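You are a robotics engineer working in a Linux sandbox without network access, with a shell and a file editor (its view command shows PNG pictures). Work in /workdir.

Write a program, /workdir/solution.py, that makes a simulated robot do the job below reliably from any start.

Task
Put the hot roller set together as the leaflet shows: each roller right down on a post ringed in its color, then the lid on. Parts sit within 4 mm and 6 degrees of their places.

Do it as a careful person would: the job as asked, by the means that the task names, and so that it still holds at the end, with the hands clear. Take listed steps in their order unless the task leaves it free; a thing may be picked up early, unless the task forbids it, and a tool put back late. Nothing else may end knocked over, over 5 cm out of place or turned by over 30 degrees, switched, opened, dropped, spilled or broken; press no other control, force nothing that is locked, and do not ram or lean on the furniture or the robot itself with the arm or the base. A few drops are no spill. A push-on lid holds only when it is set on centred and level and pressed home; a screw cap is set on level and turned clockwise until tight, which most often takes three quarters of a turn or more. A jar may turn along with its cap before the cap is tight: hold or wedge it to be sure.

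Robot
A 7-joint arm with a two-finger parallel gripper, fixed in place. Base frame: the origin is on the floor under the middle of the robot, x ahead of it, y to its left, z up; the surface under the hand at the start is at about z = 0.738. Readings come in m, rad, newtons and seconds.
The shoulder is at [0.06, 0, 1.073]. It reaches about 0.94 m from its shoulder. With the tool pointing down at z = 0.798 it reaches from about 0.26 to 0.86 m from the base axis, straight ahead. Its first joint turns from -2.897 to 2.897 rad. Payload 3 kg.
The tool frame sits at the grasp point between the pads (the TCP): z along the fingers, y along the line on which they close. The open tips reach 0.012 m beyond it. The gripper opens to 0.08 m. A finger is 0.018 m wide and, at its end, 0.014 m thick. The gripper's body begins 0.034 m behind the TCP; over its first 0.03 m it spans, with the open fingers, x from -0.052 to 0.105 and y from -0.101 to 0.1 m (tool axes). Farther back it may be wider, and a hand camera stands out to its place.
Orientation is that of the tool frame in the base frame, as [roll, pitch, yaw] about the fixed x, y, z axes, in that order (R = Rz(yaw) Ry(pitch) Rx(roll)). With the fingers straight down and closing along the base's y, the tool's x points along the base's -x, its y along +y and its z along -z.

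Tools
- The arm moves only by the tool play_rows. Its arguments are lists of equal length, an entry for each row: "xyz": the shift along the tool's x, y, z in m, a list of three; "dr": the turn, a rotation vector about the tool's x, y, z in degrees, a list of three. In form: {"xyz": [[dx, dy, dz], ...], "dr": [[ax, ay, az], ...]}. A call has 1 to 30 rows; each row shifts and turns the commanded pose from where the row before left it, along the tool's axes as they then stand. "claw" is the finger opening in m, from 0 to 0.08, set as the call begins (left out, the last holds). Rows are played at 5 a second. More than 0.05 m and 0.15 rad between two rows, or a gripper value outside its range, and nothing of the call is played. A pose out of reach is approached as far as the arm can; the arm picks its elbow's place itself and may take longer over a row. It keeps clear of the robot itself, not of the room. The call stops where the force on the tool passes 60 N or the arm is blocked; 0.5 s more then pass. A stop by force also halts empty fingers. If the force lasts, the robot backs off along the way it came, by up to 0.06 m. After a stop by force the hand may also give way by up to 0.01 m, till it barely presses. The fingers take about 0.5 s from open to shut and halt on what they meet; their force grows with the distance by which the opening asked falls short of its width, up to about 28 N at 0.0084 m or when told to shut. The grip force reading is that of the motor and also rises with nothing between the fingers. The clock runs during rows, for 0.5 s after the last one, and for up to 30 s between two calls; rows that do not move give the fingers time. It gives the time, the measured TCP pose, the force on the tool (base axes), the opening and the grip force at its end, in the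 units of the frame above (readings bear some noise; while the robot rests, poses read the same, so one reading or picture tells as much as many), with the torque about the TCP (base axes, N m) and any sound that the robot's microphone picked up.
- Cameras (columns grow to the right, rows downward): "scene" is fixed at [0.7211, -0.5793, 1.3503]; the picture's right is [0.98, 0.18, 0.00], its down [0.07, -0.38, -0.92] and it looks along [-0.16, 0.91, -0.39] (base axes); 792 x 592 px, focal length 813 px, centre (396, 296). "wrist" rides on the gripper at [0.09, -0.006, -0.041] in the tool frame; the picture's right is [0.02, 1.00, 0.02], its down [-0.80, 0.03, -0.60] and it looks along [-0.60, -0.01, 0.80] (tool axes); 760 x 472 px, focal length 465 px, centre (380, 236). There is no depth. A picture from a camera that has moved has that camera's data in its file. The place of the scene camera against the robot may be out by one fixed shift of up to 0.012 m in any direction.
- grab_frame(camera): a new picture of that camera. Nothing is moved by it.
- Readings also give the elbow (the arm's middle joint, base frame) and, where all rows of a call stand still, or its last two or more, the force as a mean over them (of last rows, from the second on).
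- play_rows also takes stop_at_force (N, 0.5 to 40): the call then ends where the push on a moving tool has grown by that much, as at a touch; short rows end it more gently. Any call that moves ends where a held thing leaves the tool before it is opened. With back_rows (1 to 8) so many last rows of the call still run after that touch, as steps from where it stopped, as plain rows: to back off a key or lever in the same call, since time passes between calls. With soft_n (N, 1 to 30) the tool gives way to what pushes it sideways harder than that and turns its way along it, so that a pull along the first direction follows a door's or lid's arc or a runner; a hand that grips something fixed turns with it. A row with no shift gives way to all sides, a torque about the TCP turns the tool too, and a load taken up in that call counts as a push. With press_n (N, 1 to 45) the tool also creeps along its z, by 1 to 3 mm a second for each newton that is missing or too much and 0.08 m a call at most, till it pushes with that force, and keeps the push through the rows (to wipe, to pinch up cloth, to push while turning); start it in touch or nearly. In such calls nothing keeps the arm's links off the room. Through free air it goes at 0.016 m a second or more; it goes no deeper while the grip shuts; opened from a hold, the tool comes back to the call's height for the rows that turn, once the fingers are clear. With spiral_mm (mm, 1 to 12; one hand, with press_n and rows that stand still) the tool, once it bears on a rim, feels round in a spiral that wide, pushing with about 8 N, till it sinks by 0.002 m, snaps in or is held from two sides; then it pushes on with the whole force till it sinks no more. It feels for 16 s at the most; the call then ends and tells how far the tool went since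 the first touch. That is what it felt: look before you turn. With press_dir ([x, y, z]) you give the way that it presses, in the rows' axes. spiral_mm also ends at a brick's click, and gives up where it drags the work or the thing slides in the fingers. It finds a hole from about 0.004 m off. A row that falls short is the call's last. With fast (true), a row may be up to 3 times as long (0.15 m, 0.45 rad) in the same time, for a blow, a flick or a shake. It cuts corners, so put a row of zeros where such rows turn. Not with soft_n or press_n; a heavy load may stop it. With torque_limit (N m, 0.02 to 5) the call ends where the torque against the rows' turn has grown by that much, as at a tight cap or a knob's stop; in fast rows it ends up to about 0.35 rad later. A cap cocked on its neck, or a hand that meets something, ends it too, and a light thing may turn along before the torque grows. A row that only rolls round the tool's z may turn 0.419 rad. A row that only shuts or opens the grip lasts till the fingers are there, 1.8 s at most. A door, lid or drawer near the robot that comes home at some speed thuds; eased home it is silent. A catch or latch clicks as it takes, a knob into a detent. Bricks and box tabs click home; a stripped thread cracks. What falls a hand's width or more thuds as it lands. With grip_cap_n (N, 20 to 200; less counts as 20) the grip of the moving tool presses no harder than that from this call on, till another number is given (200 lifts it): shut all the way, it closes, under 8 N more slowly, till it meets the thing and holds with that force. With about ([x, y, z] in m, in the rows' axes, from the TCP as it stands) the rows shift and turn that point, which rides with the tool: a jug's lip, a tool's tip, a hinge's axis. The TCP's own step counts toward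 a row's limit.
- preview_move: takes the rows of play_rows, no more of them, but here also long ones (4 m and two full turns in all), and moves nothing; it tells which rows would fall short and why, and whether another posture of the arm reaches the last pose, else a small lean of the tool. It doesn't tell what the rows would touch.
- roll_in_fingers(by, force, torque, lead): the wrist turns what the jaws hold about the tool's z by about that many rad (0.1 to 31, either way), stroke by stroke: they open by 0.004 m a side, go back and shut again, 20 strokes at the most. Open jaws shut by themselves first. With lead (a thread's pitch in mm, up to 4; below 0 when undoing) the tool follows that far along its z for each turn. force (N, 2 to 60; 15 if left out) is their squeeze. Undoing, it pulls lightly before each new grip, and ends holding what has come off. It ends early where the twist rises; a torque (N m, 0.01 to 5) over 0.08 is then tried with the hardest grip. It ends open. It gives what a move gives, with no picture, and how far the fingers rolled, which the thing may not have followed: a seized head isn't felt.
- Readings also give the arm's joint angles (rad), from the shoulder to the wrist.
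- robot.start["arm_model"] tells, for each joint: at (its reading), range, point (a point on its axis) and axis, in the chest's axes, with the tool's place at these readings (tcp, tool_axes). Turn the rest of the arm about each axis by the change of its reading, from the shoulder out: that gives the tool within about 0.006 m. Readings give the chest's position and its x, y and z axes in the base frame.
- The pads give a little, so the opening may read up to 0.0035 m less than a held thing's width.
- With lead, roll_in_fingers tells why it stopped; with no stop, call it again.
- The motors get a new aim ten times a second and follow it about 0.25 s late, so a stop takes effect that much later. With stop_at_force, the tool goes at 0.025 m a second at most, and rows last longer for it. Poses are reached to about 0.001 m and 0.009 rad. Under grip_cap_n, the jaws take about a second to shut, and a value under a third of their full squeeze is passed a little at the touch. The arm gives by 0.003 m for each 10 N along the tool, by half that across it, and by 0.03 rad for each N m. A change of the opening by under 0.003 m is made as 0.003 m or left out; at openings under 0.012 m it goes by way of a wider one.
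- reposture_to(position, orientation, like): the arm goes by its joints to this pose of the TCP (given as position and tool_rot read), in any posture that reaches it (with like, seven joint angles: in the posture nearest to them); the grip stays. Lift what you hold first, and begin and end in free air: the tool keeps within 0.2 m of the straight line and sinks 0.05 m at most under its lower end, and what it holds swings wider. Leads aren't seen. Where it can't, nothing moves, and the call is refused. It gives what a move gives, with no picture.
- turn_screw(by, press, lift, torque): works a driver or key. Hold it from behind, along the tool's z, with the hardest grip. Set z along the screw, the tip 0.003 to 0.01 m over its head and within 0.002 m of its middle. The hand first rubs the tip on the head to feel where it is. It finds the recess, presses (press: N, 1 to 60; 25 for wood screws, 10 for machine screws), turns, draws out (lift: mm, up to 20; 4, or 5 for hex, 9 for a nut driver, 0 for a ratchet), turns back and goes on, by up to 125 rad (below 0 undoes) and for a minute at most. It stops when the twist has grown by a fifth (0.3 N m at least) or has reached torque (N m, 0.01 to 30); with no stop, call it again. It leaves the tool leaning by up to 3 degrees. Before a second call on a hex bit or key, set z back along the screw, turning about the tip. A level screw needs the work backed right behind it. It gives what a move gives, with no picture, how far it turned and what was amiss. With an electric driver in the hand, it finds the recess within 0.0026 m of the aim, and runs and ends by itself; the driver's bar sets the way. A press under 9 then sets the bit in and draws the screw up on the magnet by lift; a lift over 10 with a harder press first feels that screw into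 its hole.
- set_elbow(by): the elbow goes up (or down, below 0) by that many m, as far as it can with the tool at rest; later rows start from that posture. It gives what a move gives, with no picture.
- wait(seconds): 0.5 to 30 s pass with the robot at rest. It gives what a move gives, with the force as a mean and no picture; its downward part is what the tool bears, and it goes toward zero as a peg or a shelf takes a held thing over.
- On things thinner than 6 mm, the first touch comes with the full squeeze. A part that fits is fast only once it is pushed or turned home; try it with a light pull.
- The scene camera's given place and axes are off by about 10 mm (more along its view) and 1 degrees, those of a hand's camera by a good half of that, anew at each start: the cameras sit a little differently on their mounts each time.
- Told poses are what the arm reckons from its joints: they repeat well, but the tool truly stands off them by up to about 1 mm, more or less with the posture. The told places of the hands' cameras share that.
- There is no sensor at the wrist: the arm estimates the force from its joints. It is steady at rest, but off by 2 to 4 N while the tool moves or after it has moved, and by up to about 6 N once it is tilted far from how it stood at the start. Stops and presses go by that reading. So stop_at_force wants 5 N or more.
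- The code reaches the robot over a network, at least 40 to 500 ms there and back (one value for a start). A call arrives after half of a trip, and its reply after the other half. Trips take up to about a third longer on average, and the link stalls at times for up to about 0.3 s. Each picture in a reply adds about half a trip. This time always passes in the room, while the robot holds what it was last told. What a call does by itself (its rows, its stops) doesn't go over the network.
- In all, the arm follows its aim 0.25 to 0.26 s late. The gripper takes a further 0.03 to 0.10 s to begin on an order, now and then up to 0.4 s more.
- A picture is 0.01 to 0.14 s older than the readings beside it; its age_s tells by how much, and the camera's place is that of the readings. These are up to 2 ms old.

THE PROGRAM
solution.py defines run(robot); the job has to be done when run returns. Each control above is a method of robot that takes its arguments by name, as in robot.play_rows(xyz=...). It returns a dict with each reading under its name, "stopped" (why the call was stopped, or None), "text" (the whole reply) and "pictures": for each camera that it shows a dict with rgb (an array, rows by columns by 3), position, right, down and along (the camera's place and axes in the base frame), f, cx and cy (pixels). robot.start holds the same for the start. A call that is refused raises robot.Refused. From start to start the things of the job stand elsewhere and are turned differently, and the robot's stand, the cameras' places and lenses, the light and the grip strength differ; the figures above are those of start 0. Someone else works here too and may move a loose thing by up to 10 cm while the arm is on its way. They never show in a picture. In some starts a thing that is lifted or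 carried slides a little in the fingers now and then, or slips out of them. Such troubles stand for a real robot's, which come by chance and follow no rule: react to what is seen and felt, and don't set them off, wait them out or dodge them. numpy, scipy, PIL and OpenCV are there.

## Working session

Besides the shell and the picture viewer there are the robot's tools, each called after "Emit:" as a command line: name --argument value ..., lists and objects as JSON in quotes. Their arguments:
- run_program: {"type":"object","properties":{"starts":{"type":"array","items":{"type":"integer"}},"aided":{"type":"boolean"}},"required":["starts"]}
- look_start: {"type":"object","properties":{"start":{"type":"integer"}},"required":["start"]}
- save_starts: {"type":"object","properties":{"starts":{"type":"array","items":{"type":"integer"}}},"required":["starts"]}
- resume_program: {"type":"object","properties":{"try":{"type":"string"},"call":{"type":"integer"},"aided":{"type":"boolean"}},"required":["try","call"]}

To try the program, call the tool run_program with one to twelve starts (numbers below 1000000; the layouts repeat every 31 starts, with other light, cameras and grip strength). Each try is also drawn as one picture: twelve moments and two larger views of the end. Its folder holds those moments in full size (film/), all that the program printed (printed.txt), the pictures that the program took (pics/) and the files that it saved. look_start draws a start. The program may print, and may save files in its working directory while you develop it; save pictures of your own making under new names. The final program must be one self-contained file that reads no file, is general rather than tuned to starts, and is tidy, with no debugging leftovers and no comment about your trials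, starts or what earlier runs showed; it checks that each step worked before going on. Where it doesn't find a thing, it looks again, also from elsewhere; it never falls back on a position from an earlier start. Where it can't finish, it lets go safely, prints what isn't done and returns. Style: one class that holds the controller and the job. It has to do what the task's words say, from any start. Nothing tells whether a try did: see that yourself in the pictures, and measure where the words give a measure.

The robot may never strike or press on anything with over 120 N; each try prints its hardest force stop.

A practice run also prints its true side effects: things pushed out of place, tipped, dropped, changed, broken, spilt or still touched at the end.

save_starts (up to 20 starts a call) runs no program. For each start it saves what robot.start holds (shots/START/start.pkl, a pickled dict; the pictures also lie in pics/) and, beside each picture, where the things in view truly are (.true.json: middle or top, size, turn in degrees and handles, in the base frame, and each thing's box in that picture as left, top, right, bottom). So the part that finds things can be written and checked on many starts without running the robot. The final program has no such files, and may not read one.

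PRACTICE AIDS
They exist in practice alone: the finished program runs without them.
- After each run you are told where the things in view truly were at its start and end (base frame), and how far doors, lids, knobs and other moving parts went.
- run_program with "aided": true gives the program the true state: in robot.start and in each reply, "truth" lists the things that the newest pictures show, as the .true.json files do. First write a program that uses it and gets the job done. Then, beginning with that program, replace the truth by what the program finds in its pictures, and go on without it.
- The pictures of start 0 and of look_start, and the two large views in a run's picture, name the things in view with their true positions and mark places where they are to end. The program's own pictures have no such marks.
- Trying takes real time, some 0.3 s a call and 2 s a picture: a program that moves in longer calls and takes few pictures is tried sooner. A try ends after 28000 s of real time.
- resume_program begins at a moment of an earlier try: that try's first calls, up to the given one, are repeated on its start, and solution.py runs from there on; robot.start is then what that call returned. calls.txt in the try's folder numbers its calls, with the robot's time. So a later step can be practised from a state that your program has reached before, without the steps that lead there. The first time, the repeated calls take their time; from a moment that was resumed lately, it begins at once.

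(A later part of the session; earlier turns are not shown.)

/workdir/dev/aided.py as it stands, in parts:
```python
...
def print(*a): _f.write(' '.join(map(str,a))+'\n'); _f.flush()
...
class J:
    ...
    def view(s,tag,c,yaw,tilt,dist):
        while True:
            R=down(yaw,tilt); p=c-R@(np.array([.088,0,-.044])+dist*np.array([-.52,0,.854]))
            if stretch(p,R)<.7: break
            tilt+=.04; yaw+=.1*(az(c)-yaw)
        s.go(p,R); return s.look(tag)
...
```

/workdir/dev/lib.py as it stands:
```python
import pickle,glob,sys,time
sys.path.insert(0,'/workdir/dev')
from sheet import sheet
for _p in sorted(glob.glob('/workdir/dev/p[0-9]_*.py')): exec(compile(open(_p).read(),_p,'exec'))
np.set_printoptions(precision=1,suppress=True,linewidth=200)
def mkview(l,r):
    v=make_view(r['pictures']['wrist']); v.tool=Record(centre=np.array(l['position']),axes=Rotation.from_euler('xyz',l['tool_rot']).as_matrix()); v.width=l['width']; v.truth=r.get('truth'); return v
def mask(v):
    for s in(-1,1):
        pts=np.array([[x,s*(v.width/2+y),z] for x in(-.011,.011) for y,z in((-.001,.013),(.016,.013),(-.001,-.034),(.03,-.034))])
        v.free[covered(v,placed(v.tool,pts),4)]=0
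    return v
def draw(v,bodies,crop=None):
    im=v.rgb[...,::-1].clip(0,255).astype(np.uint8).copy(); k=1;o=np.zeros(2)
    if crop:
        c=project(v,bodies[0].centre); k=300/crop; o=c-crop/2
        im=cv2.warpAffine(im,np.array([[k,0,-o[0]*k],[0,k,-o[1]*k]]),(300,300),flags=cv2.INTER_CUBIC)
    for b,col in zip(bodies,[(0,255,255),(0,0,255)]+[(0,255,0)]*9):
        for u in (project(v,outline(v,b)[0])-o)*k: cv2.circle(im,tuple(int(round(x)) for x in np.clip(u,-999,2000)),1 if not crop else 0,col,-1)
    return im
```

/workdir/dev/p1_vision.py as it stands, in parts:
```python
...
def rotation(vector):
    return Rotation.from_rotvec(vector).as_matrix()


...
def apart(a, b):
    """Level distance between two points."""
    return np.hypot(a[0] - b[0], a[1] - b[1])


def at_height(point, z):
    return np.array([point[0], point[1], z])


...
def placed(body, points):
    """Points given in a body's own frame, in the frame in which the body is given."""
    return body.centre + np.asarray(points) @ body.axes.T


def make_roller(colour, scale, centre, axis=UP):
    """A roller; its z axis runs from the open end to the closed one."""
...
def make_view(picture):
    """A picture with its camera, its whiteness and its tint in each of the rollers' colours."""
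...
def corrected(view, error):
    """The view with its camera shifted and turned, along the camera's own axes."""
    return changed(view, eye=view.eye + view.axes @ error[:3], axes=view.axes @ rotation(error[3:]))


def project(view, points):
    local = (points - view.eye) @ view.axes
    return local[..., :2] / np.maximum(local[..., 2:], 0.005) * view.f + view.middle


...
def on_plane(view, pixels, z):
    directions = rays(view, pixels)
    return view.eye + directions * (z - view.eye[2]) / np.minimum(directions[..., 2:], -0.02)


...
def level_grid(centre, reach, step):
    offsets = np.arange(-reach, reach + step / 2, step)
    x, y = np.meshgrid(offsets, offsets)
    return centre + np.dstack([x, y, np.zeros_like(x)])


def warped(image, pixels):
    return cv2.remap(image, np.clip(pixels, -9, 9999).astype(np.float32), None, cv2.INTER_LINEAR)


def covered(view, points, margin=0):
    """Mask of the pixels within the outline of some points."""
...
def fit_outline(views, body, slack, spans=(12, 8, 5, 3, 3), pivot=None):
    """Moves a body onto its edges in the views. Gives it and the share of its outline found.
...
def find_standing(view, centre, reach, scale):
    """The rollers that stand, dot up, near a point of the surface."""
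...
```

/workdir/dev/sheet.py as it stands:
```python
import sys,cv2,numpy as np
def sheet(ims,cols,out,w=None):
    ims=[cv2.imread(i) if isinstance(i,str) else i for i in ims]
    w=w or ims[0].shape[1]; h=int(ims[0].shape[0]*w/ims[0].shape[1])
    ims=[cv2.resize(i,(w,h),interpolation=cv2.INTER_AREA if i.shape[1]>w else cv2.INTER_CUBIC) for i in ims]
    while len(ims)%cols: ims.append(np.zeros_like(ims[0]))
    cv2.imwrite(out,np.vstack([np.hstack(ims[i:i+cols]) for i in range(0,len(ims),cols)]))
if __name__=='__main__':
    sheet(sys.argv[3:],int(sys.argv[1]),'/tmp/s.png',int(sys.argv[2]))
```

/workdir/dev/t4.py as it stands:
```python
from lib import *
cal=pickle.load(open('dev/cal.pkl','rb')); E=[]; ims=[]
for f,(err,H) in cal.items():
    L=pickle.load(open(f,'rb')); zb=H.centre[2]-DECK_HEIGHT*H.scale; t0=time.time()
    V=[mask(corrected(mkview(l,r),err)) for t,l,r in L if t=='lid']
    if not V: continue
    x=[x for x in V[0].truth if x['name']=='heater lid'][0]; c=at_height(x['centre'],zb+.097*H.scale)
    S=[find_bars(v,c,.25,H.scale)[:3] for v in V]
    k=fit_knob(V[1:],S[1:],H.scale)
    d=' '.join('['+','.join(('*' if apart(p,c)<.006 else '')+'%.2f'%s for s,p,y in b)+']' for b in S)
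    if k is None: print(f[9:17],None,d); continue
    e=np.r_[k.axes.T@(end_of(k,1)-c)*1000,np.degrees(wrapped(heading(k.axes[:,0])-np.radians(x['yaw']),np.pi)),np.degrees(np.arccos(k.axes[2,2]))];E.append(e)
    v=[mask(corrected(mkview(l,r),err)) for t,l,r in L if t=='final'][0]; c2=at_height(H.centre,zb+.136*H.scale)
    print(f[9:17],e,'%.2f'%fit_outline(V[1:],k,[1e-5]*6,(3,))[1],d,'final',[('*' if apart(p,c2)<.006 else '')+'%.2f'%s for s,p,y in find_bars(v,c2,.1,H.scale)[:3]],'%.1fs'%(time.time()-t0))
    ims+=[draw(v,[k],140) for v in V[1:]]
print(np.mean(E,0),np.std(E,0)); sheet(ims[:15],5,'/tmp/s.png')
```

View /tmp/s.png

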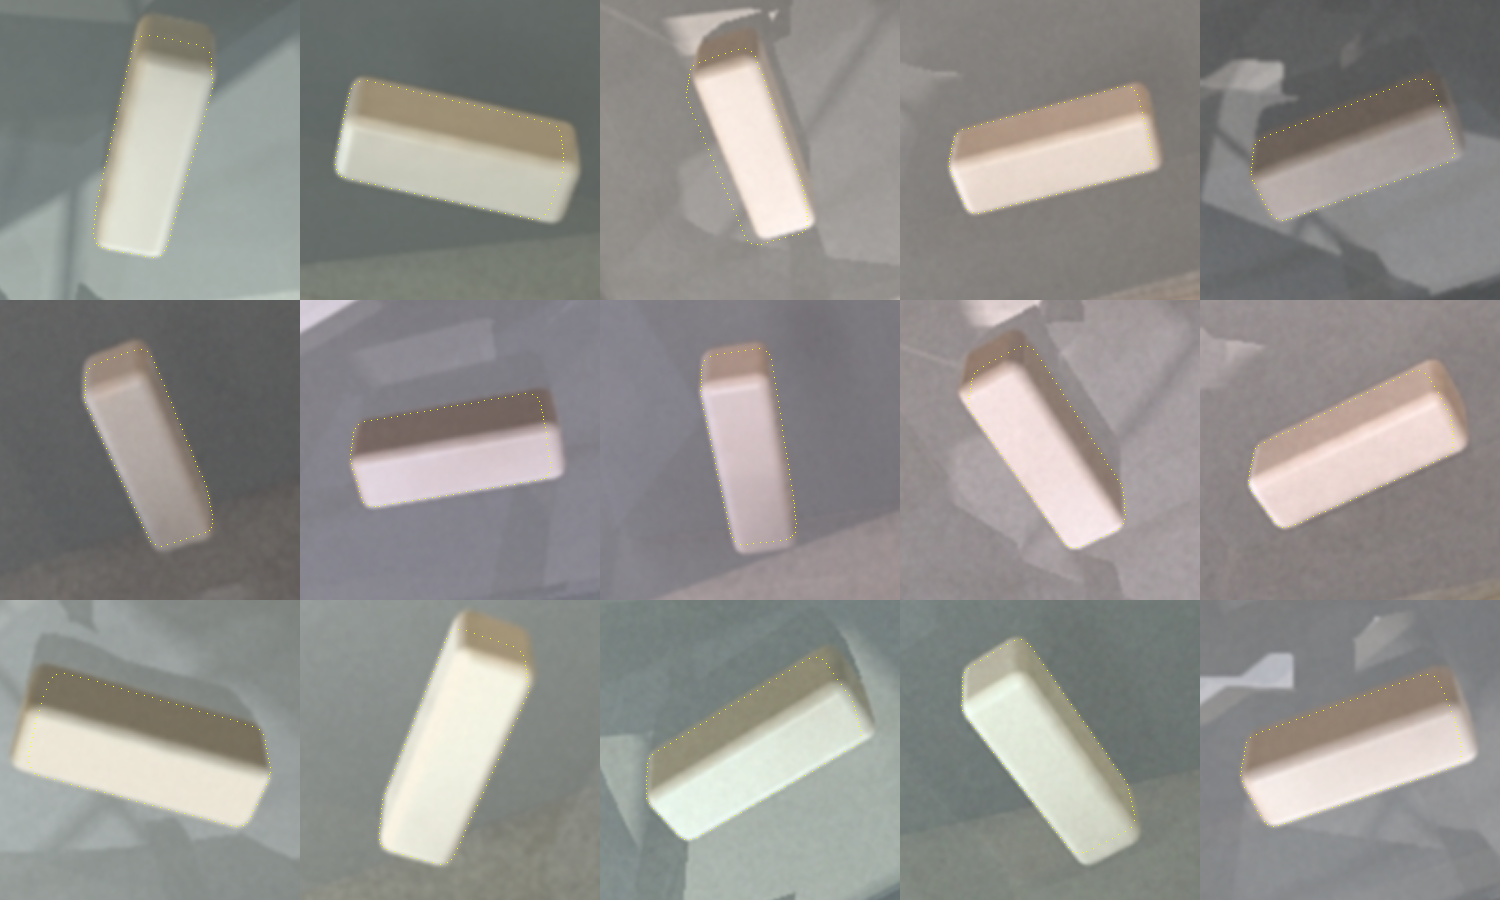

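```bash
cd /workdir && python3 dev/t4.py
```

```text
start10/ [ 0.3 -1.  -0.7 -0.5  0. ] 0.88 [*0.48,0.41,0.29] [0.47,*0.39,0.27] [*0.74] final ['*0.47', '0.46', '0.32'] 0.8s
start12/ [-0.1 -0.1 -0.6  0.1  0. ] 0.89 [*0.72,0.41,0.26] [*0.47,0.33,0.22] [*0.76,0.19,0.10] final ['*0.56', '0.26', '0.23'] 0.8s
start9/l [ 0.3  0.7 -0.1 -0.6  0. ] 0.95 [0.37,*0.34,0.29] [0.49,0.28,*0.28] [*0.51,0.28,0.22] final ['*0.61', '0.23'] 0.7s
start13/ [ 0.4 -0.7 -1.2 -2.3  1.5] 0.81 [*0.77,0.22,0.22] [*0.72,0.54,0.15] [*0.39,0.27,0.17] final ['*0.80', '0.31', '0.19'] 0.7s
start14/ [ 0.1  0.3 -1.  -0.2  0. ] 0.98 [*0.72,0.41,0.22] [*0.49,0.48,0.39] [*0.73,0.20,0.16] final ['*0.61', '0.31', '0.25'] 0.7s
start15/ [ 0.6 -0.4 -1.7  1.4  0. ] 0.91 [*0.65,0.41,0.26] [*0.61,0.21] [*0.77] final ['*0.37', '0.22', '0.12'] 0.6s
start17/ [ 1.  -0.7 -0.6 -0.1  0. ] 0.93 [*0.56,0.45,0.22] [*0.37,0.31,0.27] [*0.71,0.11] final ['*0.56', '0.26', '0.20'] 0.7s
start18/ [ 0.5  0.6 -0.6 -0.1  0. ] 0.94 [*0.74,0.20,0.18] [*0.58,0.13] [*0.46] final ['*0.79', '0.22', '0.13'] 0.7s
start20/ [-0.5 -0.2 -0.7  0.6  0. ] 0.92 [*0.66,0.52,0.28] [*0.53,0.35,0.27] [*0.71,0.12,0.11] final ['*0.69', '0.37', '0.28'] 0.6s
start22/ [-0.6 -0.  -2.  -0.7  0. ] 0.79 [*0.58,0.30,0.30] [*0.40,0.25,0.24] [*0.57] final ['*0.72', '0.39', '0.19'] 0.8s
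start25/ [-0.3  0.3 -0.5 -0.2  0. ] 0.94 [*0.78,0.21,0.17] [*0.61,0.27,0.25] [*0.75,0.12,0.10] final ['*0.58', '0.31', '0.25'] 0.7s
start3/l [-0.6 -0.3 -0.2 -0.   0. ] 0.92 [*0.63,0.37,0.28] [0.60,*0.55,0.55] [*0.77,0.18,0.12] final ['*0.50', '0.21', '0.14'] 0.7s
start4/l [ 0.2  0.3 -1.2  0.5  0. ] 0.96 [*0.75,0.22,0.20] [*0.73,0.24,0.23] [*0.60,0.16] final ['*0.50', '0.10'] 0.7s
start6/l [ 0.5 -0.5 -1.1  1.   0. ] 0.91 [*0.74,0.41,0.30] [*0.52,0.30,0.19] [*0.70,0.20] final ['0.31', '0.20', '0.19'] 0.7s
[ 0.1 -0.1 -0.9 -0.1  0.1] [0.5 0.5 0.5 0.8 0.4]
```

```bash
cd /workdir && cat > dev/t5.py <<'EOF'
from lib import *
import json
from collections import Counter
def find_set(view):
    grid = level_grid(np.array([.06,0,.738+.035]), 1.0, 0.004)
    pixels = project(view, grid)
    near = np.linalg.norm(grid[...,:2]-[.06,0],axis=2)<1.0
    dens=[]
    for c in COLOURS:
        t=cv2.morphologyEx(view.tint[c],cv2.MORPH_TOPHAT,np.ones((51,51),np.uint8))
        t=cv2.morphologyEx(t,cv2.MORPH_OPEN,np.ones((7,7),np.uint8))
        dens.append(cv2.GaussianBlur(np.float32(warped(t,pixels)>.3)*near,(0,0),20))
    d=np.prod(dens,axis=0)
    return grid[np.unravel_index(d.argmax(),d.shape)]
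N=Counter(); E=[]
for s in range(36):
    st=pickle.load(open(f'shots/{s}/start.pkl','rb')); f=glob.glob(f'shots/{s}/pics/*scene*.true.json')[0]; T=json.load(open(f))
    T=T if isinstance(T,list) else T['things']
    N.update(set(t['name'] for t in T))
    h=[t for t in T if t['name']=='roller heater'][0]; R=rotation(UP*np.radians(h['yaw']))
    t0=time.time();c=find_set(make_view(st['pictures']['scene']))
    E.append((R.T@(c-h['centre']))[:2]*1000)
print(np.array(E).T.round(),time.time()-t0); print(N)
EOF
python3 dev/t5.py
cat > dev/t6.py <<'EOF'
from lib import *
cal=pickle.load(open('dev/cal.pkl','rb')); G=[];B=[]; ims=[]
for f,(err,H) in cal.items():
    L=pickle.load(open(f,'rb')); zb=H.centre[2]-DECK_HEIGHT*H.scale; n=0
    for i,(t,l,r) in enumerate(L):
        if t not in('rollers','roller','hover'): continue
        v=mask(corrected(mkview(l,r),err)); tr=[x for x in v.truth if x['name'].endswith('roller')]
        c=on_plane(v,v.middle,zb+.06); R=find_standing(v,at_height(c,zb),.25,H.scale)
        for b in R:
            m=covered(v,placed(b,b.hull))&(v.free>0); fr=[(v.tint[b.colour][m]>th).mean() for th in(.15,.25,.35)]
            ok=any(b.colour in x['name'] and apart(b.centre,x['centre'])<.012 for x in tr)
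            (G if ok else B).append((b.colour,fr,f[9:17],t))
            if ok and fr[1]<.45 and len(ims)<10: ims.append(draw(v,[b],200))
        for x in tr:
            if x['tilt']>20 and n<3 and t=='roller': n+=1; ims.append(draw(v,[make_roller('pink',.01,np.array(x['centre']))],200))
for c in COLOURS: print(c,np.percentile([g[1] for g in G if g[0]==c],[0,2,10,50],axis=0).T*100)
print([(b[0],list((np.array(b[1])*100).astype(int).tolist())) for b in B])
sheet(ims,5,'/tmp/s.png')
EOF
python3 dev/t6.py
```

```text
pink [[74.9 84.9 87.9 92.7]
 [66.4 77.3 83.7 90.2]
 [36.3 52.3 64.5 85.9]]
teal [[64.6 77.9 93.6 95.4]
 [63.1 75.6 90.3 92.7]
 [61.7 72.8 84.8 89.8]]
purple [[73.7 82.1 93.  95. ]
 [71.5 79.3 90.2 93.3]
 [69.  76.7 86.7 90.9]]
[('pink', [23, 16, 8]), ('teal', [43, 39, 29]), ('pink', [21, 14, 0]), ('pink', [88, 86, 84]), ('pink', [90, 89, 87]), ('purple', [24, 19, 1]), ('teal', [36, 32, 17]), ('teal', [42, 36, 18]), ('pink', [24, 18, 11]), ('pink', [50, 46, 42]), ('pink', [91, 90, 89]), ('teal', [31, 27, 23]), ('pink', [41, 37, 29]), ('pink', [20, 13, 9]), ('teal', [40, 34, 12]), ('purple', [41, 37, 16]), ('pink', [85, 85, 84]), ('teal', [24, 19, 15]), ('purple', [55, 49, 45]), ('purple', [39, 33, 7]), ('purple', [38, 32, 18]), ('pink', [83, 83, 82]), ('purple', [19, 18, 16]), ('purple', [6, 2, 0]), ('teal', [50, 40, 28]), ('purple', [25, 19, 17]), ('purple', [25, 20, 15]), ('teal', [23, 19, 15]), ('purple', [57, 46, 35]), ('teal', [35, 32, 29])]Traceback (most recent call last):
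  File "/workdir/dev/t5.py", line 20, in <module>
    h=[t for t in T if t['name']=='roller heater'][0]; R=rotation(UP*np.radians(h['yaw']))
      ~~~~~~~~~~~~~~~~~~~~~~~~~~~~~~~~~~~~~~~~~~~~^^^
IndexError: list index out of range
```

View /tmp/s.png

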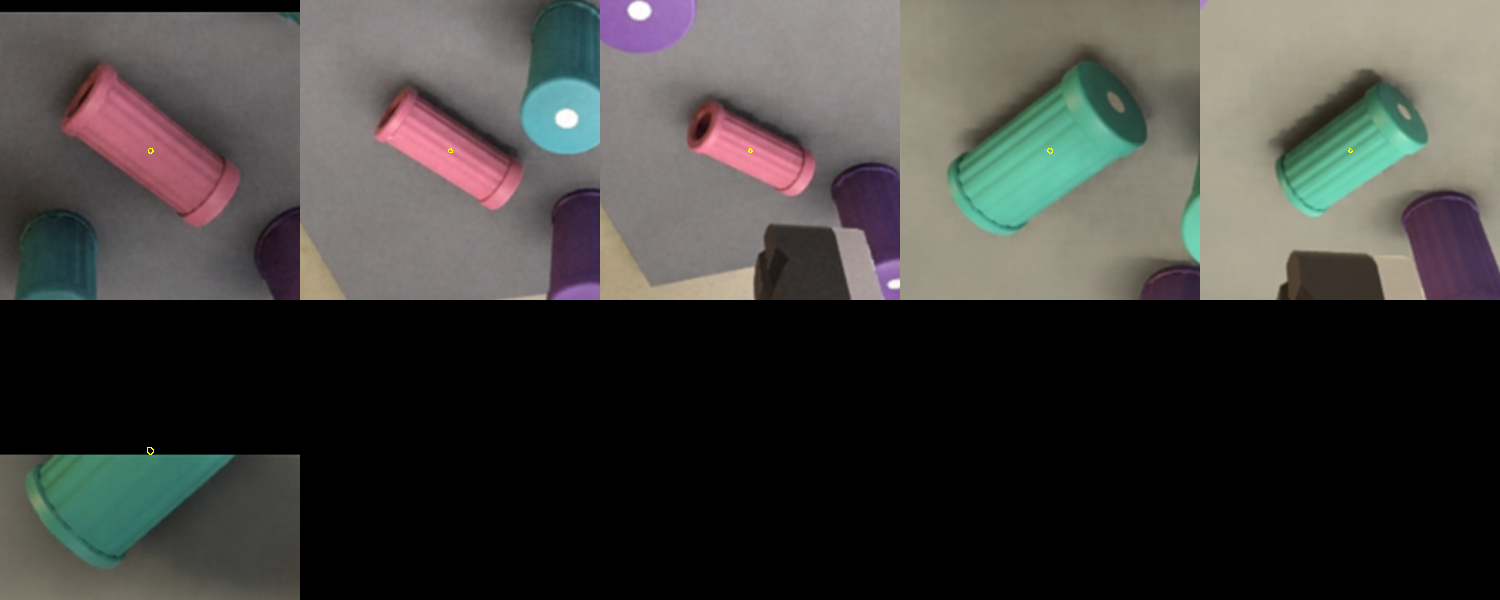

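```bash
cd /workdir && python3 - <<'EOF'
import re
s=open('dev/t5.py').read()
s=s.replace("h=[t for t in T if t['name']=='roller heater'][0]","h=[t for t in T if t['name']=='roller board'][0]")
open('dev/t5.py','w').write(s)
s=open('dev/t6.py').read()
s=s.replace("if ok and fr[1]<.45 and len(ims)<10: ims.append(draw(v,[b],200))","if not ok and fr[1]>.55: ims.append(draw(v,[b],200)); print(f,t,H.axes.T@(b.centre-H.centre)*1000,fit_outline([v],b,[1e-5]*6,(3,))[1])\n            if ok: SH.append(fit_outline([v],b,[1e-5]*6,(3,))[1])").replace("G=[];","G=[];SH=[];").replace("n<3","n<0").replace("print([(b[0]","print(np.percentile(SH,[0,1,5,50])*100)#")
open('dev/t6.py','w').write(s)
EOF
python3 dev/t5.py; python3 dev/t6.py | grep -v '^ \[\|^pink\|^teal\|^purple'
```

```text
runs/004_start12/log.pkl rollers [472.5 -95.9 -15.3] 0.5555555555555556
runs/004_start12/log.pkl roller [422.2 -69.4 -16. ] 0.4878048780487805
runs/004_start9/log.pkl roller [427.5 -83.1 -15.2] 0.43333333333333335
runs/005_start15/log.pkl rollers [468.2 -96.7 -15.5] 0.5333333333333333
runs/005_start20/log.pkl rollers [472.7 -94.6 -17.2] 0.45121951219512196
[70.  78.8 88.9 96.7]Traceback (most recent call last):
  File "/workdir/dev/t5.py", line 20, in <module>
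    h=[t for t in T if t['name']=='roller board'][0]; R=rotation(UP*np.radians(h['yaw']))
      ~~~~~~~~~~~~~~~~~~~~~~~~~~~~~~~~~~~~~~~~~~~^^^
IndexError: list index out of range
```

View /tmp/s.png

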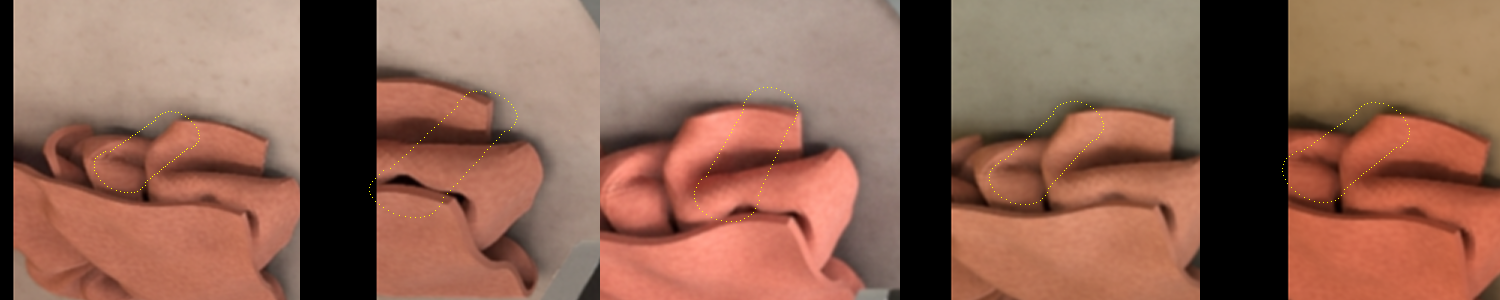

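```bash
cd /workdir && python3 - <<'EOF'
s=open('dev/t5.py').read()
s=s.replace("    h=[t for t in T if t['name']=='roller board'][0]; R=rotation(UP*np.radians(h['yaw']))\n","    rs=[t['centre'] for t in T if t['name'].endswith('roller')]\n    if len(rs)<6 or len(T)<9: print(s,[t['name'] for t in T])\n")
s=s.replace("E.append((R.T@(c-h['centre']))[:2]*1000)","E.append(apart(c,np.mean(rs,0))*1000 if rs else -1)")
open('dev/t5.py','w').write(s)
EOF
python3 dev/t5.py
```

```text
2 ['small pink roller', 'small pink roller', 'medium teal roller', 'medium teal roller', 'large purple roller', 'large purple roller', 'heater lid']
3 ['small pink roller', 'small pink roller', 'medium teal roller', 'medium teal roller', 'large purple roller', 'large purple roller', 'heater lid']
4 ['small pink roller', 'small pink roller', 'medium teal roller', 'medium teal roller', 'large purple roller', 'large purple roller', 'heater lid', 'roller heater']
6 ['small pink roller', 'small pink roller', 'medium teal roller', 'medium teal roller', 'large purple roller', 'large purple roller', 'heater lid']
7 ['small pink roller', 'small pink roller', 'medium teal roller', 'medium teal roller', 'large purple roller', 'large purple roller', 'heater lid']
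8 ['small pink roller', 'small pink roller', 'medium teal roller', 'medium teal roller', 'large purple roller', 'large purple roller', 'heater lid', 'roller heater']
10 ['small pink roller', 'small pink roller', 'medium teal roller', 'medium teal roller', 'large purple roller', 'large purple roller', 'heater lid']
13 ['small pink roller', 'small pink roller', 'medium teal roller', 'medium teal roller', 'large purple roller', 'large purple roller', 'heater lid', 'coral towel']
16 ['small pink roller', 'small pink roller', 'medium teal roller', 'medium teal roller', 'large purple roller', 'large purple roller', 'heater lid']
19 ['small pink roller', 'small pink roller', 'medium teal roller', 'medium teal roller', 'large purple roller', 'large purple roller', 'heater lid']
20 ['small pink roller', 'small pink roller', 'medium teal roller', 'medium teal roller', 'large purple roller', 'large purple roller', 'heater lid', 'coral towel']
22 ['small pink roller', 'small pink roller', 'medium teal roller', 'medium teal roller', 'large purple roller', 'large purple roller', 'heater lid']
24 ['small pink roller', 'small pink roller', 'medium teal roller', 'medium teal roller', 'large purple roller', 'large purple roller', 'heater lid']
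26 ['small pink roller', 'small pink roller', 'medium teal roller', 'medium teal roller', 'large purple roller', 'large purple roller', 'heater lid']
27 ['small pink roller', 'small pink roller', 'medium teal roller', 'medium teal roller', 'large purple roller', 'large purple roller', 'heater lid']
28 ['small pink roller', 'small pink roller', 'medium teal roller', 'medium teal roller', 'large purple roller', 'large purple roller', 'heater lid', 'coral towel']
30 ['small pink roller', 'small pink roller', 'medium teal roller', 'medium teal roller', 'large purple roller', 'large purple roller', 'heater lid', 'roller heater']
31 ['small pink roller', 'small pink roller', 'medium teal roller', 'medium teal roller', 'large purple roller', 'large purple roller', 'heater lid']
33 ['small pink roller', 'small pink roller', 'medium teal roller', 'medium teal roller', 'large purple roller', 'large purple roller', 'heater lid', 'roller heater']
34 ['small pink roller', 'small pink roller', 'medium teal roller', 'medium teal roller', 'large purple roller', 'large purple roller', 'heater lid']
35 ['small pink roller', 'small pink roller', 'medium teal roller', 'medium teal roller', 'large purple roller', 'large purple roller', 'heater lid']
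[29. 26. 22. 40. 32. 53. 18. 29. 41. 41. 11. 37. 25. 26. 94. 12. 12. 30. 89. 15.  8. 26. 56. 42. 19. 19. 47. 37. 17. 35. 18. 19. 71. 10.  8. 50.] 0.09659457206726074
Counter({'large purple roller': 36, 'heater lid': 36, 'small pink roller': 36, 'medium teal roller': 36, 'roller heater': 19, 'roller board': 15, 'coral towel': 3})
```

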